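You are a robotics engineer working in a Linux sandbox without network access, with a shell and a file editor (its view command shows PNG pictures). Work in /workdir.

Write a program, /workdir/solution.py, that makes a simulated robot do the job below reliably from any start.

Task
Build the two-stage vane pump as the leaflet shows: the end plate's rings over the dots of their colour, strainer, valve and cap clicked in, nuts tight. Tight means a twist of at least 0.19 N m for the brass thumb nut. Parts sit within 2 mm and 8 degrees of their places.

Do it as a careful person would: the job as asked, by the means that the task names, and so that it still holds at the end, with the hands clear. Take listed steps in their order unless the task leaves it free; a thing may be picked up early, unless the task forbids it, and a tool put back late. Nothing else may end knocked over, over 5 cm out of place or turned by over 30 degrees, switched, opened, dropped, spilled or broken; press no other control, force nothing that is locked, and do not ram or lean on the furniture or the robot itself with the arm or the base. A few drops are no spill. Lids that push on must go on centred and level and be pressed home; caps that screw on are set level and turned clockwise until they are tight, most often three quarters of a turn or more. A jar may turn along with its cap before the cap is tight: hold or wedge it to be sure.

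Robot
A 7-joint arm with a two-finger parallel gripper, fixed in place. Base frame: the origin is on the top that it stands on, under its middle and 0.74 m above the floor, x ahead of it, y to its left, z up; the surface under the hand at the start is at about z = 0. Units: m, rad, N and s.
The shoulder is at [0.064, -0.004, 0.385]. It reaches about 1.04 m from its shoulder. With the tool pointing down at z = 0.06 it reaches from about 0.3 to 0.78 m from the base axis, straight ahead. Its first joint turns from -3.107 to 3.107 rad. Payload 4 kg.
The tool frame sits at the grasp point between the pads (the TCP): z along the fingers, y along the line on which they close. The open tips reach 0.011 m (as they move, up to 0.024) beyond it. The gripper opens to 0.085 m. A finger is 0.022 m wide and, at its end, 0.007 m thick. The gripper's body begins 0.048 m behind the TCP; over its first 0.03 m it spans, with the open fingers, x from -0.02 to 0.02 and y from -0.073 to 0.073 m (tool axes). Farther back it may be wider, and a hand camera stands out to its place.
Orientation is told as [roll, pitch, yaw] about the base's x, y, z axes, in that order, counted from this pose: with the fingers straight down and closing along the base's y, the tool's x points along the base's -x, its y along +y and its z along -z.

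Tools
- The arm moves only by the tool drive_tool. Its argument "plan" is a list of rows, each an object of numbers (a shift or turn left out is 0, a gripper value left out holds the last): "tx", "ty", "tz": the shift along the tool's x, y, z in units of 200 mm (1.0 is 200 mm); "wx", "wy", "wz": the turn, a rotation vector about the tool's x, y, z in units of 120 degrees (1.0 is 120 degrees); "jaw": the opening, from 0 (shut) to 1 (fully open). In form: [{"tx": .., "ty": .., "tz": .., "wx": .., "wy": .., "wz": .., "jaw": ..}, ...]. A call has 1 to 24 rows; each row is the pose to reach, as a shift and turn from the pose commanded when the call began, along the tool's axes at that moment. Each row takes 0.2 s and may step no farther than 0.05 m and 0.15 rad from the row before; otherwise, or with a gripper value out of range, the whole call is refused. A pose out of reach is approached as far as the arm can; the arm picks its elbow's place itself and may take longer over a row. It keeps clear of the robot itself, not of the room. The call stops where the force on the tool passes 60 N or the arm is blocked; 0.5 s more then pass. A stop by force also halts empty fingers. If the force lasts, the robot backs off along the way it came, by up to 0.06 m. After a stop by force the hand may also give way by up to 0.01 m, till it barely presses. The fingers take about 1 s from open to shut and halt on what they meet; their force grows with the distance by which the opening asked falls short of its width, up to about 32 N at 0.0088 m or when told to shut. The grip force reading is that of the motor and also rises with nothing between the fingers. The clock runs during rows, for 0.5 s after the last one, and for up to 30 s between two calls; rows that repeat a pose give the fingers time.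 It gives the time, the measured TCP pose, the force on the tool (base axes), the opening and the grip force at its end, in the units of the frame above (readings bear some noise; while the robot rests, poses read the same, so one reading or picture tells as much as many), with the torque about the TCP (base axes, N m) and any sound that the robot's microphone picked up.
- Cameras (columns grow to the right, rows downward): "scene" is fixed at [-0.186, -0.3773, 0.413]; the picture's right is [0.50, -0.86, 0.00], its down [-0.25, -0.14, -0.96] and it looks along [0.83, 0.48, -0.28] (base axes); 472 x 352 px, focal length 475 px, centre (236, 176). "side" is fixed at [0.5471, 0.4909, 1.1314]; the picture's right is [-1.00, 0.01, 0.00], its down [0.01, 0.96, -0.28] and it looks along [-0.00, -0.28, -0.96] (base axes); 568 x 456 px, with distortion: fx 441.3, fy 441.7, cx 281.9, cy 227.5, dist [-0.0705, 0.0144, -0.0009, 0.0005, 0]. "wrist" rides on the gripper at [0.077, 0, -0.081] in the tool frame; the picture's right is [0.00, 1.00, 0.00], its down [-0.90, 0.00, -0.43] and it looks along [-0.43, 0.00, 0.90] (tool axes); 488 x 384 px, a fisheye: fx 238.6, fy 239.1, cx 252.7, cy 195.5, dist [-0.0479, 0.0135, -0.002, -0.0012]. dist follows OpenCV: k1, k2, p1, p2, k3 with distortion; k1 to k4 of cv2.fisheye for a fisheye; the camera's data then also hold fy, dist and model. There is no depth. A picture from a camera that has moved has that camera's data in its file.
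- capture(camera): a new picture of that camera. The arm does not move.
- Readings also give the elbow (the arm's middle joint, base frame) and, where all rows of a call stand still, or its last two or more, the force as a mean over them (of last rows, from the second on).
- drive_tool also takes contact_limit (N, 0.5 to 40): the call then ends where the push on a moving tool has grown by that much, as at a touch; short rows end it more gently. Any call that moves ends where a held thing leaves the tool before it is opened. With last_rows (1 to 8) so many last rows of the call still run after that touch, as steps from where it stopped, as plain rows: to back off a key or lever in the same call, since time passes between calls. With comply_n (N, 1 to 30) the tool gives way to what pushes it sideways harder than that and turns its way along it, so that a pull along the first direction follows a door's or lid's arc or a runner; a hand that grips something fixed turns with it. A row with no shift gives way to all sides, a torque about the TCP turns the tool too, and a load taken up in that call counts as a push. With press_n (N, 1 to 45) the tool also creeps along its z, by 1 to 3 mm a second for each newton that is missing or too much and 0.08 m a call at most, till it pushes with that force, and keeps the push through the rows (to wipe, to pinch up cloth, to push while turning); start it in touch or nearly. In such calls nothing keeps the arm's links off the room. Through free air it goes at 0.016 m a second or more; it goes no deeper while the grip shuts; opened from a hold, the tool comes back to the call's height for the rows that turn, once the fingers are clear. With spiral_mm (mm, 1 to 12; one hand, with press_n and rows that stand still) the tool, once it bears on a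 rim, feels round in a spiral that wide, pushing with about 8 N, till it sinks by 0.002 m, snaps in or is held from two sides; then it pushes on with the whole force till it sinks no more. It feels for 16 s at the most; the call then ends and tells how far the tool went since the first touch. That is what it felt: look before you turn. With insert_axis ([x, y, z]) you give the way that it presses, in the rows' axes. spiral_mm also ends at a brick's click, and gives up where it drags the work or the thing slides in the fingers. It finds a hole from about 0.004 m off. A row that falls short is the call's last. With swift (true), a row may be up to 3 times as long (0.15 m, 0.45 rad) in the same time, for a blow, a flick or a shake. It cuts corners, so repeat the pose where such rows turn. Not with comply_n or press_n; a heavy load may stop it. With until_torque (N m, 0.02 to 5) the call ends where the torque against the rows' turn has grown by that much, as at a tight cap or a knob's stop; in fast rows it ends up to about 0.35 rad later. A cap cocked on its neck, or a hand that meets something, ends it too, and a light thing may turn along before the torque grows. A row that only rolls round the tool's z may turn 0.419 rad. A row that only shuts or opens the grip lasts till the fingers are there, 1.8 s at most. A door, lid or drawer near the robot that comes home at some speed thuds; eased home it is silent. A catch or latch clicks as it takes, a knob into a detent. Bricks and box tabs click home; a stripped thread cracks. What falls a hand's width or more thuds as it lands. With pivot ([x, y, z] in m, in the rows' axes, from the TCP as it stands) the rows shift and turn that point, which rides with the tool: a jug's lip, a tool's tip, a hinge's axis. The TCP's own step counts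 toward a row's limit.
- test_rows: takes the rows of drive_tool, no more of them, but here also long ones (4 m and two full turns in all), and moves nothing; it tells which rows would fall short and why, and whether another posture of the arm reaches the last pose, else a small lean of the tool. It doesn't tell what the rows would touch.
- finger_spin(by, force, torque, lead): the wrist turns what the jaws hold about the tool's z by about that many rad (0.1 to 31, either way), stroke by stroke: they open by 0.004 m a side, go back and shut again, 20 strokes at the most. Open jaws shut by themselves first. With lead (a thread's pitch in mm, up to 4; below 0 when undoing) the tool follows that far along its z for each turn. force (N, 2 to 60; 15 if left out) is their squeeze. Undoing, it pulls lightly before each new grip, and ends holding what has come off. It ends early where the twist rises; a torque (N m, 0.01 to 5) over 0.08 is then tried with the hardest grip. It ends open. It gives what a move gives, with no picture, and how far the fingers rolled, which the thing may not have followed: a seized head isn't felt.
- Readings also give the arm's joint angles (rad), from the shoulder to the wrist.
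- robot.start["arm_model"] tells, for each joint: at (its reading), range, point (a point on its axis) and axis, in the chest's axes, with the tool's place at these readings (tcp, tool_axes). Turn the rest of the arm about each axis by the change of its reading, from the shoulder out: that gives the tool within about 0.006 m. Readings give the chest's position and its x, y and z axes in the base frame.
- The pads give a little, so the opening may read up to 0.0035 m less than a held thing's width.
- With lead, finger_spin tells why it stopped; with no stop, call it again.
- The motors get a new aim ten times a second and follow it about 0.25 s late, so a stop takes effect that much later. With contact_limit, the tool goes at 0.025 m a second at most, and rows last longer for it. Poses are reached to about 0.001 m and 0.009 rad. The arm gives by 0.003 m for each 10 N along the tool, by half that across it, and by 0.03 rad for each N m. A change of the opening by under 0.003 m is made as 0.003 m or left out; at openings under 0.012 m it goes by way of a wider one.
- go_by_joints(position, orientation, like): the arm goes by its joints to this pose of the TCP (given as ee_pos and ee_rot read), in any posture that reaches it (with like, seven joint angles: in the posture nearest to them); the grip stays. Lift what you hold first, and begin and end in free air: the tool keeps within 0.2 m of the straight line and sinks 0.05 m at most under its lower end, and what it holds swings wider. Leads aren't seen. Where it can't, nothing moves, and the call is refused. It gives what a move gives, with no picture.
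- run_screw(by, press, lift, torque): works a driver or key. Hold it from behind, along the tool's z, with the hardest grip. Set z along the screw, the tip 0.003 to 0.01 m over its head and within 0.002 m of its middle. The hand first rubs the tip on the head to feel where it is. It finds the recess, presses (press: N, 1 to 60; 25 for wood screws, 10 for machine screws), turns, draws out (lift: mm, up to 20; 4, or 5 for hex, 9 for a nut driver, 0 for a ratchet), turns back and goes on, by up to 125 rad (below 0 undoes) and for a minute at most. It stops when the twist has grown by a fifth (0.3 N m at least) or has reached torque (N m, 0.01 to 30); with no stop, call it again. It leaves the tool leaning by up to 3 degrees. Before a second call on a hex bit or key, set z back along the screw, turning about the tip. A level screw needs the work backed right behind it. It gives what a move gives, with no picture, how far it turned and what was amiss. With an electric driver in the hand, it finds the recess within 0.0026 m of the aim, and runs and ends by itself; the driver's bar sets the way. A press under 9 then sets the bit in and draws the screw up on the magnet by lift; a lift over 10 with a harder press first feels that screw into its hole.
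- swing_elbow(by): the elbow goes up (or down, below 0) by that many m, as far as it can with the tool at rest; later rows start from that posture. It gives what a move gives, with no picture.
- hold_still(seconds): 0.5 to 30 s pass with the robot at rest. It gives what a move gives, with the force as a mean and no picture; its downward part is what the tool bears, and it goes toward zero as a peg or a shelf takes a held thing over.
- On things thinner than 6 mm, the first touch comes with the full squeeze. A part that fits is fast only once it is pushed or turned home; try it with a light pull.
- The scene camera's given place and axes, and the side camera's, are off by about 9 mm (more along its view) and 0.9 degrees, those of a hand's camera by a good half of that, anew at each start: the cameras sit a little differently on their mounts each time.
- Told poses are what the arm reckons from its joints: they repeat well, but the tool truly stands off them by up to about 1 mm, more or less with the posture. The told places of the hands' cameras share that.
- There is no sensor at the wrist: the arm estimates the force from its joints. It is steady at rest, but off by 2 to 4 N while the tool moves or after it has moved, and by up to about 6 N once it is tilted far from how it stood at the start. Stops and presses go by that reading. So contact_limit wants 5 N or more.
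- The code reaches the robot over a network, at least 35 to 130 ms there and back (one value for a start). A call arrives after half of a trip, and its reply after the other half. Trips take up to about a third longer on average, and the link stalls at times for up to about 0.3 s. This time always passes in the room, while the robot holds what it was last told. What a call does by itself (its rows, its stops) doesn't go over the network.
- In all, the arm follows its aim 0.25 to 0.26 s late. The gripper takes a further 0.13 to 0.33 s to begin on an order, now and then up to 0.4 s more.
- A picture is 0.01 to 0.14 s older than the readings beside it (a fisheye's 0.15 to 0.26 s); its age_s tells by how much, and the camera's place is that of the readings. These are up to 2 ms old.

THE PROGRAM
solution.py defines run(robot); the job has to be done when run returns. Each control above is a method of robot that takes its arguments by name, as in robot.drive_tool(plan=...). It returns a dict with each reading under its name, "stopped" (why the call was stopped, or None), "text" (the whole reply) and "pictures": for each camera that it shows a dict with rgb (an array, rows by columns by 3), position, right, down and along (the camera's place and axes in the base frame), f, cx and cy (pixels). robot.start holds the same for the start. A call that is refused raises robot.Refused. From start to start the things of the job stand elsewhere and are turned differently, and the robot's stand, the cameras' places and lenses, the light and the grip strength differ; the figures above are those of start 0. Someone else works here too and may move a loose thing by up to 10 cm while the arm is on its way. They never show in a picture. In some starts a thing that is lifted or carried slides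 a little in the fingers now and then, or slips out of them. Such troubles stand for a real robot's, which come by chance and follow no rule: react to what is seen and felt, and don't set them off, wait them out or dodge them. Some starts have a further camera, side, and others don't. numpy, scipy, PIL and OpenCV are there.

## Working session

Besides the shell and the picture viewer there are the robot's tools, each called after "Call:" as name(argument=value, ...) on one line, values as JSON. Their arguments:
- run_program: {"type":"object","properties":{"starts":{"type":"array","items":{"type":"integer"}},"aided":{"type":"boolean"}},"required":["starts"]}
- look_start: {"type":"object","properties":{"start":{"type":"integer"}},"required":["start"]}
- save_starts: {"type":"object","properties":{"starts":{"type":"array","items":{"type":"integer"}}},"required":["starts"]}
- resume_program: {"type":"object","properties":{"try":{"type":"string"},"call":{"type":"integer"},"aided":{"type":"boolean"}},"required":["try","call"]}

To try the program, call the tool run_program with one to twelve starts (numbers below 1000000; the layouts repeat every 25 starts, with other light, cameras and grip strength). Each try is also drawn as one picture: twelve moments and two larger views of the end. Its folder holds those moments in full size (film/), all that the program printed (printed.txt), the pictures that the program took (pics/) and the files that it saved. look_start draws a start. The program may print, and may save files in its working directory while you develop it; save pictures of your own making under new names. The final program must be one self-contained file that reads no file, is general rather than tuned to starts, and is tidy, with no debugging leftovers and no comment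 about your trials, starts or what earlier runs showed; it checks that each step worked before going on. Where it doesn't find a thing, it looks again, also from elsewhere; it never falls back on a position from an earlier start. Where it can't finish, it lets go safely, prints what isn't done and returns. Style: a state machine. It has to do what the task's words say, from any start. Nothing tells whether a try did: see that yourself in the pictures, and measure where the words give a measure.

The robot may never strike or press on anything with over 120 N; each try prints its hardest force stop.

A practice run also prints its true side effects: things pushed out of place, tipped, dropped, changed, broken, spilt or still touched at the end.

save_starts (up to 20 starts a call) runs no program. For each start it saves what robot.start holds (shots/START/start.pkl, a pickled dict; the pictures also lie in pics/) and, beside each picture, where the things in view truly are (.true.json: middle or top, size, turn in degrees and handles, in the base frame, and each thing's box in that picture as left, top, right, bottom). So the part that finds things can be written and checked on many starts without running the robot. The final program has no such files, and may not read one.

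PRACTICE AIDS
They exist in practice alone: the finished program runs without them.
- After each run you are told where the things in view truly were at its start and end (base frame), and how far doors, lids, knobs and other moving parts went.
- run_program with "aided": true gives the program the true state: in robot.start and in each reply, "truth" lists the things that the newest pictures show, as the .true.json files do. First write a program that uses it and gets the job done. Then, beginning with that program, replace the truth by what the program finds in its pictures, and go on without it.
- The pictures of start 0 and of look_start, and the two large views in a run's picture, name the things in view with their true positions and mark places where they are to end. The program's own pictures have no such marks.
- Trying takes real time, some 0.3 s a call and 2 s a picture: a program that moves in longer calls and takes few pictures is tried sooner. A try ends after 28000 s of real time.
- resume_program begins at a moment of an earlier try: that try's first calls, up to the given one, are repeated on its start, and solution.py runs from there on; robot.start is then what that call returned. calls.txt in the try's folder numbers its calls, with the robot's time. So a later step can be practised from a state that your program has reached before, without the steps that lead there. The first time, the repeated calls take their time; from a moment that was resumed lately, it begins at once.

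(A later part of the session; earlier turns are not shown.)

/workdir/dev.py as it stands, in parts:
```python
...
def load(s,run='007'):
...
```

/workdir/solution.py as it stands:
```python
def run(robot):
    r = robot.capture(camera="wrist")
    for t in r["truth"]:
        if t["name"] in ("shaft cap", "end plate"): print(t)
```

```bash
cd /workdir && cp old/sol_040.py solution.py; for s in 41 71 53; do echo "== $s"; n=$(grep -n "fingers haven't" runs/040_start$s/log.txt | head -1 | cut -d: -f1); sed -n "$((n-14)),$((n+16))p" runs/040_start$s/log.txt | cut -c1-210; done
```

```text
== 41
   [470 833s] hover strainer sup 0.63 n 139 merit 0.46 [0.8 0.1 0. ] [ 0.  -0.   1.2] 
grasp [470 833s real 986 cpu 156] strainer
   [473 838s] gripped 16.9/16.8 36.9 [-6.19  0.   32.04] [0.4 0.4 0.9]
bring [475 840s real 989 cpu 156] strainer
   [479 852s] hand strainer sup 0.39 n 98  [-0.2  0.8  0.2] [ 0.  -0.8  0. ] 
set_down [479 852s real 997 cpu 157] strainer
   [481 856s] set down 0.9650159710032054 [-1.9 -1.5  2.2]
choose [483 858s real 999 cpu 157] strainer
approach [483 858s real 1000 cpu 157] strainer
   [483 858s] plan strainer hold [ 0.    0.   34.04] up [-0.  0. -1.] True 0.035
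   [488 869s] shown 1.00
   [488 869s] hover strainer sup 0.71 n 135 merit 0.44 [ 1.2 -1.9 -0. ] [-0.  0. -0.] 
grasp [488 869s real 1005 cpu 158] strainer
   [495 878s] gripped 0.0/16.8 29.9 [ 0.37  0.   33.83] [-1.7  0.5  0.7]
   [496 880s] TROUBLE the fingers haven't got the strainer 
recover [496 880s real 1008 cpu 158] strainer
survey [500 887s real 1010 cpu 158] strainer
   [539 948s] surveyed 13 missing [] []
choose [539 948s real 1059 cpu 180] strainer
approach [539 948s real 1065 cpu 186] strainer
   [539 948s] plan strainer hold [-0.   -0.01 34.04] up [ 0.  0. -1.] True 0.035
   [544 983s] shown 1.00
   [544 983s] hover strainer sup 0.68 n 135 merit 0.40 [ 1.1 -0.3 -0. ] [-0.  0. -0.] 
grasp [544 983s real 1076 cpu 187] strainer
   [547 988s] gripped 16.9/16.8 36.5 [-0.04 -0.   34.15] [-1.3 -1.   0. ]
bring [549 990s real 1080 cpu 187] strainer
   [551 994s] TROUBLE the arm was stopped on its way heard: thud | stopped in row 4: the held thing left the tool; the commanded pose is now the measured one
recover [551 994s real 1083 cpu 187] strainer
survey [555 999s real 1084 cpu 187] strainer
   [595 1057s] surveyed 13 missing [] []
choose [595 1057s real 1137 cpu 204] strainer
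== 71
   [429 746s] down [0.2 0.2 8.7] [ 1.3  0.9 -0.5] stopped in row 3: the force on the tool changed by as much as was asked; the commanded pose now lies on the row's line, as far along as the tool got
click [429 746s real 1045 cpu 198] valve
   [431 749s] press [0.3 0.1 1. ] [-3.6, -3.3, 30.8] [-1.4 -1.1 10.5] heard: snap
release [431 749s real 1059 cpu 198] valve
check [433 752s real 1066 cpu 198] valve
   [436 754s] seat valve sup 0.58 n 104 merit 0.50 [-0.2  0.1  0.8] [ 0.  0. -0.] 
   [436 754s] empty strainer sup 0.37 n 102 merit 0.14
choose [436 754s real 1068 cpu 198] strainer
approach [436 754s real 1071 cpu 201] strainer
   [436 754s] plan strainer hold [-11.23   0.    27.11] up [ 0.91 -0.   -0.42] False 0.035
   [441 766s] shown 1.00
   [441 766s] hover strainer sup 0.66 n 147 merit 0.50 [1.1 1.1 0. ] [ 0.   0.  -2.8] 
grasp [441 766s real 1076 cpu 201] strainer
   [445 772s] gripped 0.0/16.8 30.7 [-10.87   0.    26.76] [ 1.2  0.2 -1.6]
   [446 774s] TROUBLE the fingers haven't got the strainer 
recover [446 774s real 1080 cpu 201] strainer
survey [450 781s real 1082 cpu 201] strainer
   [500 858s] surveyed 13 missing [] []
choose [500 858s real 1143 cpu 220] strainer
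approach [500 858s real 1147 cpu 223] strainer
   [500 858s] plan strainer hold [-10.63   0.    28.76] up [ 0.87 -0.   -0.5 ] False 0.035
   [504 886s] shown 1.00
   [504 886s] hover strainer sup 0.61 n 141 merit 0.49 [1.  0.9 0. ] [-0.  -0.   0.5] 
grasp [504 886s real 1158 cpu 224] strainer
   [507 892s] gripped 16.9/16.8 38.0 [-10.54  -0.    28.62] [-0.3  1.5 -0.2]
bring [509 895s real 1161 cpu 224] strainer
   [514 908s] hand strainer sup 0.66 n 86  [-0.5  0.3 -1. ] [0.  0.4 0. ] 
set_down [514 908s real 1171 cpu 225] strainer
   [516 911s] set down 1.2869245004579823 [-1.4 -0.1 -0.6]
choose [518 914s real 1174 cpu 225] strainer
approach [518 914s real 1175 cpu 225] strainer
== 53
insert [443 769s real 964 cpu 126] spacer
   [444 771s] settled [ 0.3 -0.  32.6] [ 0.9  0.3 -0.8]
   [445 773s] down [-0.2  0.3 -0.4] [1.6 0.6 1.4] 
release [445 773s real 967 cpu 126] spacer
check [447 775s real 970 cpu 126] spacer
   [450 778s] seat spacer sup 0.72 n 70 merit 0.22 [-0.1  0.1 -0.4] [-0. -0. -0.] 
   [450 778s] empty spacer sup 0.31 n 77 merit 0.03
choose [450 778s real 973 cpu 126] spacer
approach [450 778s real 973 cpu 127] spacer
   [450 778s] plan spacer hold [ 0.01  0.   25.99] up [-0. -0. -1.] True 0.032
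   [454 784s] shown 1.00
   [454 784s] hover spacer sup 0.66 n 100 merit 0.47 [-0.  -0.3  0. ] [-0. -0. -0.] 
grasp [454 784s real 977 cpu 127] spacer
   [457 790s] gripped 0.0/14.0 26.9 [-0.09  0.   26.31] [0.1 0.7 1. ]
   [458 791s] TROUBLE the fingers haven't got the spacer 
recover [458 791s real 979 cpu 127] spacer
survey [462 798s real 981 cpu 127] spacer
   [501 858s] surveyed 13 missing [] []
choose [501 858s real 1029 cpu 141] spacer
approach [501 858s real 1033 cpu 145] spacer
   [501 858s] plan spacer hold [ 2.01 -0.   25.99] up [-0.  0. -1.] True 0.032
   [506 881s] shown 1.00
   [506 881s] hover spacer sup 0.63 n 99 merit 0.42 [ 0.1  0.  -0. ] [-0. -0. -0.] 
grasp [506 881s real 1039 cpu 145] spacer
   [509 886s] gripped 13.6/14.0 35.5 [ 1.87 -0.   26.42] [ 1.3 -0.5  0.8]
bring [511 888s real 1041 cpu 145] spacer
   [515 897s] hand spacer sup 0.51 n 56  [-0.1  0.1  0. ] [-0.  -0.1  0. ] 
insert [515 897s real 1046 cpu 145] spacer
   [516 899s] settled [ 0.2 -0.1 32.5] [3.  0.7 0.3]
   [517 901s] down [-0.3 -0.1 -0.1] [2.  0.4 3.4] 
release [517 901s real 1049 cpu 145] spacer
```

```bash
cd /workdir && export OMP_NUM_THREADS=1 && cat t40.py | head -20; cat > t62.py <<'E'
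import pickle,numpy as np
for d,a,b in (('040_start41','0488_hover_strainer','0544_hover_strainer'),('040_start71','0441_hover_strainer','0504_hover_strainer'),('040_start53','0454_hover_spacer','0506_hover_spacer')):
    P=[pickle.load(open(f'runs/{d}/k/{n}.pkl','rb'))['part'][1] for n in (a,b)]
    print(d,(P[0][:3,3]*1000).round(1),(P[1][:3,3]*1000).round(1),'moved',round(np.linalg.norm(P[0][:3,3]-P[1][:3,3])*1000,1),P[0][:3,2].round(2),P[1][:3,2].round(2))
E
python3 t62.py
```

```text
from dev import *
from t34 import plot
def states(run,name=None):
    for f in sorted(glob.glob(f'runs/{run}/st/*.pkl'),key=lambda f:int(f.split('/')[-1][:-4])):
        a=state(f); a.n=int(f.split('/')[-1][:-4])
        if name is None or a.state==name: yield a
def describe(a,p):
    near=sorted((round(1e3*b.distance(p.skin).min()),b.kind) for b in a.others(p))[:3]
    print(p.kind,'r %.3f'%outreach(p.middle),carry(inverse(a.base.pose),p.middle)/MM,attitude(p),is_askew(p),'bottom %.1f'%(p.bottom/MM),'yaw-bearing %.0f'%(wrap(yaw_of(p.pose)-bearing(p.middle),np.pi)/DEG),near,'clutter %.0f'%(1e3*p.distance(a.clutter[0]).min()))
if __name__=='__main__':
    a=list(states('024_start16','recover'))[-2]; print(a.n)
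    describe(a,a.part); b=list(states('024_start8','recover'))[-2]; describe(b,b.part)
    c=list(states('024_start23','recover'))[-2]; describe(c,c.part)
    sheet([plot(a),plot(b),plot(c)],2,'v/a.png')
040_start41 [436.4 269.6  -0.8] [524.7 308.1  -0.8] moved 96.4 [0. 0. 1.] [ 0. -0.  1.]
040_start71 [287.1  92.9   6.9] [298.8 185.2   7. ] moved 93.1 [-0.12  0.99  0.  ] [0.01 1.   0.  ]
040_start53 [-9.55e+01 -4.04e+02  3.00e-01] [-1.256e+02 -3.498e+02  3.000e-01] moved 62.0 [0. 0. 1.] [0. 0. 1.]
```

Call:
run_program(starts=[52,54,55,57,58,59,60,61,62,63])

```text
start 52: the program ran to its end; ended at 1357 s after 581 calls; force stops 0; side effects: none; picture: runs/042_start52/film.png
truly, at the start (base frame, m): tall stator middle [0.482, 0.46, 0.015], turned -129.0 degrees; tall rotor middle [0.383, 0.15, 0.015], turned 18.0 degrees; tall vane middle [0.561, 0.334, 0.023], turned -127.0 degrees; tall vane middle [0.543, 0.31, 0.023], turned -127.0 degrees; middle plate middle [0.359, -0.017, 0.016], turned -145.0 degrees; short stator middle [0.677, 0.4, 0.009], turned -132.0 degrees; short rotor middle [0.683, 0.089, 0.009], turned -27.0 degrees; short vane middle [0.52, 0.049, 0.009], turned 117.0 degrees; short vane middle [0.657, 0.24, 0.009], turned -106.0 degrees; end plate middle [0.411, -0.091, 0.017], turned -145.0 degrees; steel spacer middle [0.267, 0.196, 0.008], turned -75.0 degrees; steel spacer middle [0.54, 0.076, 0.008], turned 7.0 degrees; inlet strainer middle [0.47, 0.328, 0.009], turned -62.0 degrees; exhaust valve middle [0.484, -0.032, 0.009], turned -33.0 degrees; shaft cap middle [0.421, 0.053, 0.014], turned 135.0 degrees; brass thumb nut middle [0.358, -0.222, 0.007], turned -150.0 degrees
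truly, at the end (base frame, m): tall stator middle [0.488, 0.135, 0.053], turned -135.0 degrees; tall rotor middle [0.486, 0.137, 0.053], turned 45.0 degrees; tall vane middle [0.476, 0.126, 0.053], turned -135.0 degrees; tall vane middle [0.496, 0.147, 0.053], turned -134.0 degrees; middle plate middle [0.487, 0.134, 0.072], turned -135.0 degrees; short stator middle [0.488, 0.135, 0.085], turned -135.0 degrees; short rotor middle [0.486, 0.137, 0.085], turned 45.0 degrees; short vane middle [0.476, 0.126, 0.085], turned -137.0 degrees; end plate middle [0.488, 0.135, 0.099], turned -135.0 degrees; steel spacer middle [0.455, 0.102, 0.112], turned -75.0 degrees; steel spacer middle [0.52, 0.167, 0.112], turned 57.0 degrees; inlet strainer middle [0.506, 0.153, 0.107], turned -137.0 degrees; exhaust valve middle [0.469, 0.116, 0.107], turned 43.0 degrees; shaft cap middle [0.488, 0.135, 0.108], turned 11.0 degrees; brass thumb nut middle [0.455, 0.102, 0.127], turned -113.0 degrees; brass thumb nut middle [0.52, 0.167, 0.127], turned 35.0 degrees

start 54: the program ran to its end; ended at 1390 s after 572 calls; force stops 0; side effects: none; picture: runs/042_start54/film.png
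truly, at the start (base frame, m): tall stator middle [0.632, 0.171, 0.015], turned -40.0 degrees; tall rotor middle [0.545, 0.399, 0.015], turned 42.0 degrees; tall vane middle [0.634, 0.368, 0.023], turned -131.0 degrees; tall vane middle [0.614, 0.345, 0.023], turned -131.0 degrees; middle plate middle [0.357, -0.032, 0.016], turned -157.0 degrees; short stator middle [0.722, 0.499, 0.009], turned -72.0 degrees; short rotor middle [0.749, 0.17, 0.009], turned -80.0 degrees; short vane middle [0.38, 0.123, 0.009], turned -105.0 degrees; short vane middle [0.681, 0.271, 0.009], turned 43.0 degrees; end plate middle [0.392, -0.114, 0.017], turned -157.0 degrees; steel spacer middle [0.444, 0.199, 0.008], turned -83.0 degrees; steel spacer middle [0.509, 0.005, 0.008], turned 72.0 degrees; inlet strainer middle [0.391, 0.161, 0.009], turned -11.0 degrees; exhaust valve middle [0.565, 0.07, 0.009], turned 84.0 degrees; shaft cap middle [0.427, 0.076, 0.017], turned 26.0 degrees; brass thumb nut middle [0.46, 0.013, 0.007], turned 56.0 degrees
truly, at the end (base frame, m): tall stator middle [0.488, 0.134, 0.053], turned 45.0 degrees; tall rotor middle [0.486, 0.136, 0.053], turned 45.0 degrees; tall vane middle [0.476, 0.126, 0.053], turned -135.0 degrees; tall vane middle [0.497, 0.146, 0.053], turned -135.0 degrees; middle plate middle [0.488, 0.134, 0.072], turned -135.0 degrees; short stator middle [0.488, 0.134, 0.085], turned -135.0 degrees; short rotor middle [0.486, 0.136, 0.085], turned -135.0 degrees; short vane middle [0.497, 0.146, 0.085], turned -135.0 degrees; short vane middle [0.476, 0.125, 0.085], turned 45.0 degrees; end plate middle [0.488, 0.134, 0.099], turned -135.0 degrees; steel spacer middle [0.521, 0.167, 0.112], turned -127.0 degrees; steel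 spacer middle [0.456, 0.102, 0.112], turned 118.0 degrees; inlet strainer middle [0.507, 0.152, 0.107], turned -122.0 degrees; exhaust valve middle [0.47, 0.116, 0.107], turned -124.0 degrees; shaft cap middle [0.488, 0.134, 0.108], turned 33.0 degrees; brass thumb nut middle [0.52, 0.167, 0.127], turned 31.0 degrees

start 55: the program ran to its end; ended at 1563 s after 685 calls; force stops 0; side effects: none; picture: runs/042_start55/film.png
truly, at the start (base frame, m): tall stator middle [0.635, 0.199, 0.015], turned -29.0 degrees; tall rotor middle [0.275, 0.233, 0.015], turned 172.0 degrees; middle plate middle [0.324, -0.067, 0.016], turned -132.0 degrees; short stator middle [0.475, 0.43, 0.009], turned 73.0 degrees; short rotor middle [0.547, 0.064, 0.009], turned 15.0 degrees; end plate middle [0.391, -0.127, 0.017], turned -132.0 degrees; steel spacer middle [0.525, -0.106, 0.008], turned 69.0 degrees; steel spacer middle [0.216, -0.112, 0.008], turned 148.0 degrees; inlet strainer middle [0.337, -0.323, 0.009], turned 17.0 degrees; exhaust valve middle [0.338, 0.137, 0.009], turned -110.0 degrees; shaft cap middle [0.46, 0.186, 0.01], turned -80.0 degrees; brass thumb nut middle [0.493, 0.032, 0.007], turned 130.0 degrees; brass thumb nut middle [0.168, -0.156, 0.007], turned 17.0 degrees; vane holder middle [0.412, 0.277, 0.007], turned -129.0 degrees
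truly, at the end (base frame, m): tall stator middle [0.452, 0.099, 0.053], turned 45.0 degrees; tall rotor middle [0.451, 0.101, 0.053], turned -135.0 degrees; middle plate middle [0.452, 0.099, 0.072], turned -135.0 degrees; short stator middle [0.452, 0.099, 0.085], turned 45.0 degrees; short rotor middle [0.451, 0.101, 0.085], turned 45.0 degrees; end plate middle [0.452, 0.099, 0.099], turned -135.0 degrees; steel spacer middle [0.485, 0.132, 0.112], turned 126.0 degrees; steel spacer middle [0.42, 0.067, 0.112], turned -137.0 degrees; inlet strainer middle [0.471, 0.118, 0.107], turned -119.0 degrees; exhaust valve middle [0.434, 0.081, 0.107], turned -123.0 degrees; shaft cap middle [0.452, 0.099, 0.108], turned -166.0 degrees; brass thumb nut middle [0.485, 0.131, 0.127], turned 150.0 degrees; brass thumb nut middle [0.42, 0.066, 0.127], turned 25.0 degrees; valve holder middle [0.276, 0.021, 0.006], turned -135.0 degrees; vane holder middle [0.412, 0.277, 0.007], turned -128.0 degrees; plate rest middle [0.358, -0.097, 0.006], turned -132.0 degrees
bring: the arm was stopped on its way
bring: the arm was stopped on its way

start 57: the program ran to its end; ended at 1389 s after 600 calls; force stops 0; side effects: none; picture: runs/042_start57/film.png
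truly, at the start (base frame, m): tall stator middle [0.742, 0.211, 0.015], turned -87.0 degrees; tall rotor middle [0.618, 0.108, 0.015], turned -3.0 degrees; tall vane middle [0.637, 0.319, 0.023], turned -113.0 degrees; middle plate middle [0.381, 0.02, 0.016], turned -129.0 degrees; short stator middle [0.835, 0.313, 0.009], turned -168.0 degrees; short rotor middle [0.671, 0.473, 0.009], turned -171.0 degrees; short vane middle [0.488, 0.051, 0.009], turned -75.0 degrees; end plate middle [0.451, -0.037, 0.017], turned -129.0 degrees; steel spacer middle [0.467, -0.145, 0.008], turned 99.0 degrees; steel spacer middle [0.321, -0.151, 0.008], turned 69.0 degrees; inlet strainer middle [0.431, 0.223, 0.009], turned 118.0 degrees; exhaust valve middle [0.263, -0.011, 0.009], turned -21.0 degrees; shaft cap middle [0.375, -0.103, 0.009], turned -123.0 degrees; brass thumb nut middle [0.295, -0.062, 0.007], turned 68.0 degrees; brass thumb nut middle [0.647, 0.048, 0.007], turned -144.0 degrees; vane holder middle [0.632, 0.305, 0.007], turned -113.0 degrees
truly, at the end (base frame, m): tall stator middle [0.523, 0.17, 0.053], turned -135.0 degrees; tall rotor middle [0.522, 0.171, 0.053], turned 45.0 degrees; middle plate middle [0.523, 0.169, 0.072], turned -135.0 degrees; short stator middle [0.524, 0.17, 0.085], turned -135.0 degrees; short rotor middle [0.522, 0.171, 0.085], turned -135.0 degrees; end plate middle [0.523, 0.169, 0.099], turned -135.0 degrees; steel spacer middle [0.556, 0.202, 0.112], turned 159.0 degrees; steel spacer middle [0.491, 0.137, 0.112], turned 129.0 degrees; inlet strainer middle [0.542, 0.188, 0.107], turned -115.0 degrees; exhaust valve middle [0.505, 0.151, 0.107], turned 56.0 degrees; shaft cap middle [0.523, 0.17, 0.109], turned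 -62.0 degrees; brass thumb nut middle [0.491, 0.137, 0.127], turned 92.0 degrees; brass thumb nut middle [0.556, 0.202, 0.127], turned -137.0 degrees; valve holder middle [0.347, 0.092, 0.006], turned -135.0 degrees; plate rest middle [0.416, -0.009, 0.006], turned -129.0 degrees; vane holder middle [0.632, 0.305, 0.007], turned -113.0 degrees

start 58: the program ran to its end; ended at 1618 s after 786 calls; force stops 0; side effects: none; picture: runs/042_start58/film.png
truly, at the start (base frame, m): tall stator middle [0.718, 0.224, 0.015], turned -178.0 degrees; tall rotor middle [0.452, 0.213, 0.015], turned 51.0 degrees; tall vane middle [0.542, 0.455, 0.023], turned -137.0 degrees; tall vane middle [0.52, 0.434, 0.023], turned -137.0 degrees; middle plate middle [0.455, 0.029, 0.016], turned -141.0 degrees; short stator middle [0.793, 0.349, 0.009], turned 70.0 degrees; short rotor middle [0.906, 0.269, 0.009], turned -115.0 degrees; short vane middle [0.681, 0.459, 0.009], turned 31.0 degrees; end plate middle [0.512, -0.042, 0.017], turned -141.0 degrees; steel spacer middle [0.355, -0.018, 0.008], turned -22.0 degrees; steel spacer middle [0.274, -0.042, 0.008], turned 167.0 degrees; inlet strainer middle [0.532, -0.158, 0.009], turned 47.0 degrees; exhaust valve middle [0.506, 0.293, 0.009], turned -121.0 degrees; shaft cap middle [0.602, 0.07, 0.009], turned 33.0 degrees; brass thumb nut middle [0.345, 0.168, 0.007], turned -97.0 degrees; brass thumb nut middle [0.382, -0.168, 0.007], turned -113.0 degrees
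truly, at the end (base frame, m): tall stator middle [0.559, 0.205, 0.053], turned -135.0 degrees; tall rotor middle [0.557, 0.207, 0.053], turned 44.0 degrees; middle plate middle [0.559, 0.205, 0.072], turned -135.0 degrees; short stator middle [0.559, 0.205, 0.085], turned 45.0 degrees; short rotor middle [0.557, 0.207, 0.085], turned -135.0 degrees; short vane middle [0.658, 0.306, 0.003], turned -56.0 degrees; end plate middle [0.512, -0.042, 0.017], turned -141.0 degrees; steel spacer middle [0.355, -0.018, 0.008], turned -22.0 degrees; steel spacer middle [0.274, -0.042, 0.008], turned 167.0 degrees; inlet strainer middle [0.532, -0.158, 0.009], turned 47.0 degrees; exhaust valve middle [0.506, 0.293, 0.009], turned -121.0 degrees; shaft cap middle [0.602, 0.07, 0.009], turned 33.0 degrees; brass thumb nut middle [0.345, 0.168, 0.007], turned -97.0 degrees; brass thumb nut middle [0.382, -0.168, 0.007], turned -113.0 degrees; valve holder middle [0.382, 0.127, 0.006], turned -135.0 degrees; plate rest middle [0.483, -0.006, 0.006], turned -141.0 degrees
approach: there is no free way
approach: there is no free way
approach: the tall vane isn't where it was
bring: the arm was stopped on its way
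grasp: the hand met something
grasp: the fingers haven't got the short vane
approach: the short vane isn't where it was
approach: the short vane isn't where it was
bring: the arm was stopped on its way
grasp: the hand met something
Not done: short vane, short vane, end plate, cap, valve, strainer, spacer, spacer, nut, nut

start 59: the program ran to its end; ended at 2342 s after 1150 calls; force stops 0; side effects: none; picture: runs/042_start59/film.png
truly, at the start (base frame, m): tall stator middle [0.716, 0.233, 0.015], turned 176.0 degrees; tall rotor middle [0.48, 0.289, 0.015], turned 11.0 degrees; middle plate middle [0.412, 0.024, 0.016], turned -131.0 degrees; short stator middle [0.841, 0.436, 0.009], turned -49.0 degrees; short rotor middle [0.82, 0.349, 0.009], turned 120.0 degrees; short vane middle [0.454, 0.118, 0.009], turned -93.0 degrees; end plate middle [0.479, -0.035, 0.017], turned -131.0 degrees; steel spacer middle [0.593, 0.152, 0.008], turned -166.0 degrees; steel spacer middle [0.341, 0.045, 0.008], turned 148.0 degrees; inlet strainer middle [0.419, -0.118, 0.009], turned 34.0 degrees; exhaust valve middle [0.309, 0.199, 0.009], turned -115.0 degrees; shaft cap middle [0.587, -0.09, 0.009], turned 45.0 degrees; brass thumb nut middle [0.506, -0.2, 0.007], turned -88.0 degrees; brass thumb nut middle [0.294, -0.025, 0.007], turned 164.0 degrees; valve holder middle [0.382, 0.127, 0.006], turned -135.0 degrees; vane holder middle [0.648, 0.399, 0.007], turned -152.0 degrees
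truly, at the end (base frame, m): tall stator middle [0.559, 0.205, 0.053], turned -135.0 degrees; tall rotor middle [0.557, 0.207, 0.053], turned 45.0 degrees; middle plate middle [0.558, 0.205, 0.072], turned -135.0 degrees; short stator middle [0.558, 0.205, 0.085], turned 45.0 degrees; short rotor middle [0.557, 0.207, 0.085], turned -135.0 degrees; end plate middle [0.559, 0.205, 0.099], turned -135.0 degrees; steel spacer middle [0.591, 0.238, 0.112], turned -91.0 degrees; steel spacer middle [0.526, 0.173, 0.112], turned 178.0 degrees; inlet strainer middle [0.577, 0.224, 0.107], turned -122.0 degrees; exhaust valve middle [0.54, 0.187, 0.107], turned -121.0 degrees; shaft cap middle [0.559, 0.205, 0.108], turned 57.0 degrees; brass thumb nut middle [0.652, -0.281, 0.007], turned -151.0 degrees; brass thumb nut middle [0.591, 0.237, 0.127], turned -137.0 degrees; valve holder middle [0.382, 0.127, 0.006], turned -135.0 degrees; plate rest middle [0.445, -0.005, 0.006], turned -131.0 degrees; yellow vial middle [0.284, -0.168, 0.037], turned -135.0 degrees
bring: the arm was stopped on its way
bring: the arm was stopped on its way
grasp: the valve didn't come up
grasp: the strainer didn't come up
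grasp: the nut didn't come up
bring: the arm was stopped on its way
choose: the nut isn't to be seen
choose: the nut isn't to be seen
choose: the nut isn't to be seen
choose: the nut isn't to be seen
choose: the nut isn't to be seen
choose: the nut isn't to be seen
Not done: nut

start 60: the program ran to its end; ended at 849 s after 449 calls; force stops 0; side effects: none; picture: runs/042_start60/film.png
truly, at the start (base frame, m): tall stator middle [0.483, 0.318, 0.015], turned 175.0 degrees; tall rotor middle [0.716, 0.294, 0.015], turned 129.0 degrees; tall vane middle [0.693, 0.369, 0.023], turned -151.0 degrees; tall vane middle [0.667, 0.354, 0.023], turned -151.0 degrees; middle plate middle [0.454, 0.014, 0.016], turned -131.0 degrees; short stator middle [0.83, 0.308, 0.009], turned -142.0 degrees; short rotor middle [0.853, 0.446, 0.009], turned 10.0 degrees; short vane middle [0.62, 0.149, 0.009], turned -51.0 degrees; end plate middle [0.522, -0.045, 0.017], turned -131.0 degrees; steel spacer middle [0.356, 0.253, 0.008], turned 107.0 degrees; steel spacer middle [0.29, 0.097, 0.008], turned -132.0 degrees; inlet strainer middle [0.327, 0.15, 0.009], turned -111.0 degrees; exhaust valve middle [0.595, 0.086, 0.009], turned -115.0 degrees; shaft cap middle [0.418, 0.235, 0.009], turned -166.0 degrees; brass thumb nut middle [0.675, 0.083, 0.007], turned -118.0 degrees; brass thumb nut middle [0.312, 0.055, 0.007], turned -68.0 degrees
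truly, at the end (base frame, m): tall stator middle [0.559, 0.205, 0.053], turned -135.0 degrees; tall rotor middle [0.557, 0.207, 0.053], turned -135.0 degrees; tall vane middle [0.546, 0.196, 0.053], turned 45.0 degrees; tall vane middle [0.567, 0.218, 0.053], turned -135.0 degrees; middle plate middle [0.559, 0.205, 0.072], turned -135.0 degrees; short stator middle [0.83, 0.308, 0.009], turned -142.0 degrees; short rotor middle [0.93, 0.494, 0.009], turned 25.0 degrees; short vane middle [0.62, 0.149, 0.009], turned -51.0 degrees; end plate middle [0.522, -0.045, 0.017], turned -131.0 degrees; steel spacer middle [0.356, 0.253, 0.008], turned 107.0 degrees; steel spacer middle [0.29, 0.097, 0.008], turned -132.0 degrees; inlet strainer middle [0.327, 0.15, 0.009], turned -111.0 degrees; exhaust valve middle [0.595, 0.086, 0.009], turned -115.0 degrees; shaft cap middle [0.418, 0.235, 0.009], turned -166.0 degrees; brass thumb nut middle [0.675, 0.083, 0.007], turned -118.0 degrees; brass thumb nut middle [0.312, 0.055, 0.007], turned -68.0 degrees
approach: the short rotor isn't where it was
make_room: the short rotor can't be grasped
make_room: the short rotor can't be grasped
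make_room: the short rotor can't be grasped
make_room: the short rotor can't be grasped
make_room: the short rotor can't be grasped
make_room: the short rotor can't be grasped
Not done: short rotor, short stator, short vane, short vane, end plate, cap, valve, strainer, spacer, spacer, nut, nut

start 61: the program ran to its end; ended at 1460 s after 610 calls; force stops 0; side effects: none; picture: runs/042_start61/film.png
truly, at the start (base frame, m): tall stator middle [0.736, 0.279, 0.015], turned -93.0 degrees; tall rotor middle [0.645, 0.127, 0.015], turned -173.0 degrees; tall vane middle [0.679, 0.406, 0.023], turned -152.0 degrees; tall vane middle [0.652, 0.392, 0.023], turned -152.0 degrees; middle plate middle [0.448, 0.065, 0.016], turned -156.0 degrees; short stator middle [0.749, 0.497, 0.009], turned 56.0 degrees; short rotor middle [0.807, 0.412, 0.009], turned -73.0 degrees; short vane middle [0.544, 0.116, 0.009], turned -50.0 degrees; end plate middle [0.485, -0.017, 0.017], turned -156.0 degrees; steel spacer middle [0.418, 0.309, 0.008], turned -121.0 degrees; steel spacer middle [0.32, -0.018, 0.008], turned 71.0 degrees; inlet strainer middle [0.691, 0.196, 0.009], turned -152.0 degrees; exhaust valve middle [0.488, 0.286, 0.009], turned -134.0 degrees; shaft cap middle [0.231, 0.09, 0.009], turned -63.0 degrees; brass thumb nut middle [0.458, 0.201, 0.007], turned -21.0 degrees; brass thumb nut middle [0.384, -0.107, 0.007], turned -27.0 degrees
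truly, at the end (base frame, m): tall stator middle [0.559, 0.205, 0.053], turned -135.0 degrees; tall rotor middle [0.557, 0.207, 0.053], turned -136.0 degrees; tall vane middle [0.546, 0.196, 0.053], turned 45.0 degrees; tall vane middle [0.568, 0.218, 0.053], turned -136.0 degrees; middle plate middle [0.559, 0.205, 0.072], turned -135.0 degrees; short stator middle [0.558, 0.205, 0.085], turned 45.0 degrees; short rotor middle [0.557, 0.207, 0.085], turned 45.0 degrees; end plate middle [0.558, 0.205, 0.099], turned -135.0 degrees; steel spacer middle [0.592, 0.238, 0.112], turned -121.0 degrees; steel spacer middle [0.526, 0.173, 0.112], turned 116.0 degrees; inlet strainer middle [0.577, 0.224, 0.107], turned 60.0 degrees; exhaust valve middle [0.54, 0.187, 0.107], turned -137.0 degrees; shaft cap middle [0.558, 0.205, 0.108], turned -47.0 degrees; brass thumb nut middle [0.591, 0.237, 0.127], turned 14.0 degrees; brass thumb nut middle [0.526, 0.172, 0.127], turned -2.0 degrees; valve holder middle [0.382, 0.127, 0.006], turned -135.0 degrees
approach: the tall rotor isn't where it was

start 62: the program ran to its end; ended at 1605 s after 684 calls; force stops 0; side effects: none; picture: runs/042_start62/film.png
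truly, at the start (base frame, m): tall stator middle [0.688, 0.171, 0.015], turned -107.0 degrees; tall rotor middle [0.72, 0.469, 0.015], turned 172.0 degrees; tall vane middle [0.773, 0.356, 0.023], turned -159.0 degrees; tall vane middle [0.745, 0.345, 0.023], turned -159.0 degrees; middle plate middle [0.442, 0.041, 0.016], turned -130.0 degrees; short stator middle [0.847, 0.277, 0.009], turned 77.0 degrees; short rotor middle [0.64, 0.421, 0.009], turned -157.0 degrees; short vane middle [0.447, 0.197, 0.009], turned -164.0 degrees; short vane middle [0.555, 0.085, 0.009], turned -89.0 degrees; end plate middle [0.511, -0.017, 0.017], turned -130.0 degrees; steel spacer middle [0.387, -0.082, 0.008], turned -84.0 degrees; steel spacer middle [0.352, 0.315, 0.008], turned 179.0 degrees; inlet strainer middle [0.6, 0.371, 0.009], turned 33.0 degrees; exhaust valve middle [0.627, 0.303, 0.009], turned -15.0 degrees; shaft cap middle [0.516, 0.438, 0.009], turned 82.0 degrees; brass thumb nut middle [0.502, -0.162, 0.007], turned 179.0 degrees
truly, at the end (base frame, m): tall stator middle [0.559, 0.204, 0.053], turned -135.0 degrees; tall rotor middle [0.557, 0.206, 0.053], turned 45.0 degrees; tall vane middle [0.546, 0.195, 0.053], turned -134.0 degrees; tall vane middle [0.567, 0.217, 0.053], turned -135.0 degrees; middle plate middle [0.559, 0.205, 0.072], turned -135.0 degrees; short stator middle [0.559, 0.205, 0.085], turned 45.0 degrees; short rotor middle [0.557, 0.206, 0.085], turned -135.0 degrees; short vane middle [0.568, 0.217, 0.085], turned -135.0 degrees; short vane middle [0.547, 0.196, 0.085], turned -135.0 degrees; end plate middle [0.559, 0.205, 0.099], turned -135.0 degrees; steel spacer middle [0.526, 0.172, 0.112], turned -25.0 degrees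; steel spacer middle [0.591, 0.237, 0.112], turned 178.0 degrees; inlet strainer middle [0.577, 0.223, 0.107], turned 46.0 degrees; exhaust valve middle [0.541, 0.187, 0.107], turned 56.0 degrees; shaft cap middle [0.559, 0.205, 0.108], turned 77.0 degrees; brass thumb nut middle [0.526, 0.172, 0.127], turned -143.0 degrees
bring: the arm was stopped on its way
grasp: the fingers haven't got the end plate

start 63: the program ran to its end; ended at 1457 s after 635 calls; force stops 0; side effects: none; picture: runs/042_start63/film.png
truly, at the start (base frame, m): tall stator middle [0.563, 0.04, 0.015], turned 119.0 degrees; tall rotor middle [0.307, 0.196, 0.015], turned 59.0 degrees; middle plate middle [0.367, -0.064, 0.016], turned -137.0 degrees; short stator middle [0.755, 0.273, 0.009], turned -45.0 degrees; short rotor middle [0.33, 0.115, 0.009], turned 161.0 degrees; end plate middle [0.429, -0.129, 0.017], turned -137.0 degrees; steel spacer middle [0.321, -0.174, 0.008], turned 111.0 degrees; steel spacer middle [0.26, 0.066, 0.008], turned -135.0 degrees; inlet strainer middle [0.347, 0.01, 0.009], turned -51.0 degrees; exhaust valve middle [0.149, -0.075, 0.009], turned 93.0 degrees; shaft cap middle [0.441, -0.005, 0.013], turned -132.0 degrees; brass thumb nut middle [0.487, -0.015, 0.007], turned 39.0 degrees; brass thumb nut middle [0.226, -0.178, 0.007], turned -63.0 degrees; vane holder middle [0.479, 0.287, 0.007], turned -140.0 degrees
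truly, at the end (base frame, m): tall stator middle [0.453, 0.099, 0.053], turned -135.0 degrees; tall rotor middle [0.451, 0.101, 0.053], turned 44.0 degrees; middle plate middle [0.452, 0.099, 0.072], turned -135.0 degrees; short stator middle [0.452, 0.099, 0.085], turned 45.0 degrees; short rotor middle [0.451, 0.101, 0.085], turned -135.0 degrees; end plate middle [0.452, 0.099, 0.099], turned -135.0 degrees; steel spacer middle [0.42, 0.067, 0.112], turned -173.0 degrees; steel spacer middle [0.485, 0.132, 0.112], turned -121.0 degrees; inlet strainer middle [0.471, 0.118, 0.107], turned -133.0 degrees; exhaust valve middle [0.434, 0.081, 0.107], turned -110.0 degrees; shaft cap middle [0.452, 0.099, 0.108], turned -18.0 degrees; brass thumb nut middle [0.485, 0.132, 0.127], turned 45.0 degrees; brass thumb nut middle [0.42, 0.066, 0.127], turned -7.0 degrees; valve holder middle [0.276, 0.021, 0.006], turned -135.0 degrees; plate rest middle [0.398, -0.097, 0.006], turned -137.0 degrees; vane holder middle [0.479, 0.287, 0.007], turned -140.0 degrees
```

```bash
cd /workdir; n=$(grep -n "TROUBLE" runs/042_start58/log.txt | head -1 | cut -d: -f1); grep -v "shown\|empty" runs/042_start58/log.txt | sed -n "$((n-12)),\$p" | cut -c1-190 | sed 's/ real [0-9]* cpu [0-9]*//' | head -210
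```

```text
find_base [0 0s] tall rotor
   [2 1s] base 0.7140204678002703
overlook [2 1s] tall rotor
   [11 32s] overlook 0.6216707859371363 0.7796119590540286 0.8464290751215789
read_dots [11 32s] tall rotor
   [26 62s] dots 1 0.7463857280217703 8
survey [26 62s] tall rotor
   [57 103s] calibrated [-4.83  5.06 -8.7  -0.31  0.82 -0.05  0.    0.   -0.17 -0.05  0.07  0.7 ] 0.7261783302997336
   [57 103s] surveyed 15 missing [] []
choose [57 103s] tall rotor
approach [57 103s] tall rotor
   [57 103s] plan short vane hold [10.  0. 29.] up [-0.  0. -1.] False 0.018
   [69 156s] TROUBLE there is no free way 
recover [69 156s] tall rotor
survey [72 167s] tall rotor
   [114 230s] surveyed 13 missing [] ['short vane 0.39 standing']
choose [114 230s] tall rotor
approach [114 230s] tall rotor
   [114 230s] plan short vane hold [10.  0. 29.] up [-0.  0. -1.] False 0.018
   [128 283s] TROUBLE there is no free way 
recover [128 283s] tall rotor
survey [131 298s] tall rotor
   [180 370s] surveyed 13 missing [] ['spacer 0.39 standing', 'tall vane 0.38 standing']
choose [180 370s] tall rotor
approach [180 370s] tall rotor
   [180 370s] plan tall vane hold [10.   0.  30.5] up [-0.  0. -1.] False 0.018
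   [185 410s] hover tall vane sup 0.45 n 17 merit 0.00 [2.6 2.7 0. ] [-0.  -0.   4.4] 
   [185 410s] TROUBLE the tall vane isn't where it was 
recover [185 410s] tall rotor
survey [188 415s] tall rotor
   [229 473s] surveyed 13 missing [] []
choose [229 473s] tall rotor
approach [229 473s] tall rotor
   [229 473s] plan tall rotor hold [ 0.02 -0.01 29.41] up [-0.  0. -1.] True 0.054
   [233 509s] hover tall rotor sup 0.58 n 244 merit 0.46 [0.  0.3 0. ] [ 0.  0. -1.] 
grasp [233 509s] tall rotor
   [236 514s] gripped 35.9/35.6 34.3 [-0.28 -0.   29.79] [-0.5 -1.1 -1.1]
bring [238 517s] tall rotor
   [242 522s] hand tall rotor sup 0.62 n 218  [-1.4  0.6  0.3] [ 0.   1.3 -0.3] 
insert [242 522s] tall rotor
   [243 524s] settled [-0.2  0.  64.4] [ 0.4 -1.4 -2.5]
   [244 527s] down [ 1.1  0.6 -0.4] [ 0.  -2.4 -2.7] stopped in row 14: the force on the tool changed by as much as was asked; the commanded pose now lies on the row's line, as far along as 
release [244 527s] tall rotor
check [246 530s] tall rotor
   [249 533s] seat tall rotor sup 0.54 n 150 merit 0.20 [-0.1  0.1 -0.5] [-0.  -0.   0.6] 
choose [249 533s] tall stator
approach [249 533s] tall stator
   [249 533s] plan tall stator hold [ 0.01 -0.02 25.45] up [-0.  0. -1.] True 0.072
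   [254 540s] hover tall stator sup 0.73 n 279 merit 0.60 [0.6 0.1 0. ] [ 0.   0.  -0.2] 
grasp [254 540s] tall stator
   [257 546s] gripped 54.0/53.8 34.5 [ 0.28 -0.   25.31] [-0.8 -0.9  0. ]
bring [259 548s] tall stator
   [264 557s] hand tall stator sup 0.64 n 218  [-0.4  0.6 -0.6] [ 0.   0.6 -0.1] 
insert [264 557s] tall stator
   [265 558s] settled [-0.1 -0.2 98.7] [-0.3 -1.7 -3.2]
   [266 563s] down [0.3 0.8 0.9] [-0.7 -5.4  0.6] 
release [266 563s] tall stator
check [268 568s] tall stator
   [271 570s] seat tall stator sup 0.87 n 222 merit 0.48 [-0.1 -0.1 -1.1] [ 0.  0. -0.] 
choose [271 570s] tall vane
approach [271 570s] tall vane
   [271 570s] plan tall vane hold [-4.    0.   41.41] up [-0.  0. -1.] True 0.023
   [275 577s] hover tall vane sup 0.68 n 90 merit 0.50 [-1.2 -1.6 -0. ] [ 0.   0.  -1.3] 
grasp [275 577s] tall vane
   [278 582s] gripped 5.1/4.9 32.3 [-3.64  0.   41.54] [ 0.3 -1.4 -0.5]
bring [280 585s] tall vane
   [283 590s] hand tall vane sup 0.40 n 8  [ 0.3 -0.   0.3] [ 0.   0.3 -0. ] 
insert [283 590s] tall vane
   [284 592s] settled [-0.2  0.  18.6] [ 0.2 -1.   1. ]
   [285 594s] down [ 0.   0.5 -1. ] [-0.7 -1.2  0.4] 
release [285 594s] tall vane
check [287 596s] tall vane
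   [290 599s] seat tall vane sup 0.90 n 29 merit 0.20 [0.  0.5 0.4] [-0.  -0.   0.7] 
choose [290 599s] tall vane
approach [290 599s] tall vane
   [290 599s] plan tall vane hold [ 4.    0.   41.41] up [-0.  0. -1.] True 0.023
   [295 606s] hover tall vane sup 0.64 n 81 merit 0.47 [-0.2 -0.7 -0. ] [ 0.   0.  -3.2] 
grasp [295 606s] tall vane
   [298 612s] gripped 5.1/4.9 32.3 [ 4.23  0.   40.9 ] [ 0.1 -1.  -1.2]
bring [300 614s] tall vane
   [304 623s] hand tall vane sup 0.83 n 32  [-0.5  0.5 -1.1] [-0.   1.3  0. ] 
insert [304 623s] tall vane
   [309 628s] settled [-0.4  0.2 18.8] [-0.7 -1.3 -0.7]
   [310 629s] down [ 0.2  0.2 -0.8] [-1.3 -1.3  0.9] 
release [310 629s] tall vane
check [312 632s] tall vane
   [315 635s] seat tall vane sup 0.01 n 4 merit 0.00 [-0.   0.  -0.3] [-0. -0.  0.] 
   [324 655s] seat tall vane sup 0.59 n 141 merit 0.26 [ 0.6 -0.1  0.9] [ 0.   0.  -0.7] 
choose [324 655s] middle plate
approach [324 655s] middle plate
   [324 655s] plan middle plate hold [ 0.   -0.   21.95] up [-0.  0. -1.] True 0.072
   [328 662s] hover middle plate sup 0.71 n 231 merit 0.60 [0.3 0.1 0. ] [-0.  -0.   0.2] 
grasp [328 662s] middle plate
   [331 668s] gripped 54.0/53.8 34.1 [ 0.12 -0.   21.68] [ 0.4 -1.5 -0.2]
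bring [333 670s] middle plate
   [337 678s] hand middle plate sup 0.75 n 207  [-1.   0.6  4. ] [-0.1  3.   0. ] 
insert [337 678s] middle plate
   [339 680s] settled [-0.   0.  68.8] [ 0.1 -0.8 -1.6]
   [340 684s] down [0.7 0.3 0.7] [ 0.5 -4.5  5. ] 
release [340 684s] middle plate
check [342 688s] middle plate
   [345 690s] seat middle plate sup 0.66 n 175 merit 0.28 [-0.  -0.2 -0.6] [ 0.   0.  -0.4] 
choose [345 690s] short rotor
approach [345 690s] short rotor
   [345 690s] plan short rotor hold [-11.35  -0.01  24.57] up [ 0.62  0.   -0.79] False 0.054
   [350 698s] hover short rotor sup 0.55 n 217 merit 0.51 [ 0.3 -0.1  0. ] [ 0.   0.  -0.5] 
grasp [350 698s] short rotor
   [353 703s] gripped 35.9/35.6 35.4 [-11.25  -0.    24.44] [-0.2 -0.4 -0.5]
bring [355 705s] short rotor
   [359 714s] hand short rotor sup 0.69 n 202  [ 0.2  0.5 -1.6] [ 0.1 -0.1  0.4] 
set_down [359 714s] short rotor
   [361 718s] set down 1.9134420661871958 [-0.4 -0.4 -0.1]
choose [363 720s] short rotor
approach [363 720s] short rotor
   [363 720s] plan short rotor hold [ 0.    0.   24.91] up [-0.  0. -1.] True 0.054
   [368 728s] hover short rotor sup 0.65 n 239 merit 0.56 [-1.6  0.1 -0. ] [-0.  -0.   1.2] 
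grasp [368 728s] short rotor
   [371 734s] gripped 35.9/35.6 34.7 [-0.24  0.   25.38] [-0.7 -0.9  0.2]
bring [373 736s] short rotor
   [377 742s] hand short rotor sup 0.63 n 196  [-0.8  0.6  0. ] [-0.   2.   0.8] 
insert [377 742s] short rotor
   [378 743s] settled [ 0.1 -0.2 25.9] [-0.1 -1.7 -1.5]
   [379 745s] down [ 0.8  0.7 -0.1] [-2.3 -5.8  2.7] 
release [379 745s] short rotor
check [381 748s] short rotor
   [384 750s] seat short rotor sup 0.63 n 141 merit 0.33 [ 0.2  0.2 -1.5] [-0.  -0.   0.1] 
choose [384 750s] short stator
approach [384 750s] short stator
   [384 750s] plan short stator hold [-5.79 -0.   24.61] up [ 0.42  0.   -0.91] True 0.072
   [389 758s] hover short stator sup 0.76 n 254 merit 0.70 [0.2 0.2 0. ] [ 0.   0.  -0.3] 
grasp [389 758s] short stator
   [392 764s] gripped 54.0/53.8 34.4 [-5.42 -0.   25.18] [0.  0.9 0.2]
bring [394 766s] short stator
   [399 776s] hand short stator sup 0.74 n 189  [-1.4  0.5  0.6] [-0.  -0.8 -0.2] 
insert [399 776s] short stator
   [404 780s] settled [-0.5  0.3 61.7] [ 0.  -0.8 -3.1]
   [405 782s] down [ 0.2 -0.1 54.2] [ 1.1 -0.8 -2.9] stopped in row 4: the force on the tool changed by as much as was asked; the commanded pose now lies on the row's line, as far along as t
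   [407 787s] spiral [ 0.7  0.9 -0.5] [-0.3 -0.4 -4. ] 
   [408 788s] down [ 0.6  0.9 -0.6] [-0.6 -1.  -3. ] 
release [408 788s] short stator
check [410 791s] short stator
   [413 794s] seat short stator sup 0.87 n 193 merit 0.50 [-0.1  0.3 -0.4] [-0.  -0.   0.1] 
choose [413 794s] short vane
approach [413 794s] short vane
   [413 794s] plan short vane hold [-5.47 -0.01 34.78] up [ 0.17  0.   -0.98] True 0.023
   [417 805s] hover short vane sup 0.80 n 78 merit 0.61 [-0.2 -0.  -0. ] [ 0.   0.  -4.7] 
grasp [417 805s] short vane
   [420 811s] gripped 5.1/4.9 32.7 [-5.29 -0.   34.18] [-0.3 -0.9 -0.2]
bring [422 813s] short vane
   [423 816s] TROUBLE the arm was stopped on its way heard: thud | stopped in row 8: the held thing left the tool; the commanded pose is now the measured one
recover [423 816s] short vane
survey [427 821s] short vane
   [467 877s] surveyed 13 missing [] ['short vane 0.65 lying']
choose [467 877s] short vane
approach [467 877s] short vane
   [467 877s] plan short vane hold [-5.51  0.   31.12] up [-0.29  0.   -0.96] False 0.028
   [473 919s] hover short vane sup 0.61 n 78 merit 0.50 [-0.5  0.1 -0. ] [-0.  -0.   8.9] 
grasp [473 919s] short vane
   [477 924s] touch 20.635874578950613 [-2.4 -0.3  3.2]
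   [477 924s] TROUBLE the hand met something stopped in row 3: the force on the tool changed by as much as was asked; the commanded pose now lies on the row's line, as far along as the tool 
recover [477 924s] short vane
survey [480 929s] short vane
   [519 989s] surveyed 13 missing [] ['short vane 0.64 lying']
choose [519 989s] short vane
approach [519 989s] short vane
   [519 989s] plan short vane hold [ 5.51  0.   39.12] up [ 0.29  0.   -0.96] False 0.018
   [537 1064s] hover short vane sup 0.70 n 129 merit 0.34 [-0.  -0.1 -0. ] [ 0.   0.  -2.9] 
grasp [537 1064s] short vane
   [542 1071s] gripped 0.0/10.0 25.1 [ 3.99  0.   41.77] [-1.2 -2.5  5.8]
   [543 1072s] TROUBLE the fingers haven't got the short vane 
recover [543 1072s] short vane
survey [547 1079s] short vane
   [586 1130s] surveyed 13 missing [] ['short vane 0.68 lying']
choose [586 1130s] short vane
approach [586 1130s] short vane
   [586 1130s] plan short vane hold [ 4.41  0.   37.7 ] up [ 0.42  0.   -0.91] False 0.018
   [592 1175s] hover short vane sup 0.00 n 0 merit 0.00 [-1.   2.8  0. ] [-0. -0.  4.] 
   [592 1175s] TROUBLE the short vane isn't where it was 
recover [592 1175s] short vane
survey [595 1180s] short vane
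   [634 1234s] surveyed 13 missing [] ['short vane 0.67 lying']
choose [634 1234s] short vane
approach [634 1234s] short vane
   [634 1234s] plan short vane hold [ 5.41  0.   33.7 ] up [ 0.42  0.   -0.91] False 0.028
   [640 1278s] hover short vane sup 0.00 n 0 merit 0.00 [-0.3  1.8  0. ] [-0.  -0.   2.3] 
   [640 1278s] TROUBLE the short vane isn't where it was 
recover [640 1278s] short vane
survey [643 1283s] short vane
   [682 1336s] surveyed 13 missing [] ['short vane 0.66 lying']
choose [682 1336s] short vane
approach [682 1336s] short vane
   [682 1336s] plan short vane hold [-4.   -8.5  24.42] up [-0.  1.  0.] False 0.035
   [687 1376s] hover short vane sup 0.76 n 67 merit 0.67 [-0.  -0.1 -0. ] [-0.  -0.   1.3] 
grasp [687 1376s] short vane
   [690 1382s] gripped 17.7/17.0 35.0 [-5.59 -8.5  22.58] [-0.6 -0.8  5.3]
bring [692 1384s] short vane
   [697 1394s] hand short vane sup 0.65 n 42  [-0.7 -0.  -0.5] [-0.   0.8  0. ] 
set_down [697 1394s] short vane
   [699 1397s] set down 0.750240776003917 [ 1.  -1.7 -0.1]
choose [701 1400s] short vane
approach [701 1400s] short vane
   [701 1400s] plan short vane hold [-2.    0.   36.01] up [ 0.71 -0.   -0.71] False 0.028
   [706 1438s] hover short vane sup 0.77 n 78 merit 0.67 [-0.8 -0.6 -0. ] [ 0.   0.  -1.7] 
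grasp [706 1438s] short vane
   [708 1442s] touch -2.0289224829600423 [-1.6 -2.4  1.4]
   [710 1445s] gripped 9.7/10.0 35.0 [-2.63  0.   35.28] [-1.2 -2.1  0.1]
bring [712 1447s] short vane
   [714 1458s] TROUBLE the arm was stopped on its way stopped: the held thing left the tool; the commanded pose is now the measured one
recover [714 1458s] short vane
survey [718 1464s] short vane
```

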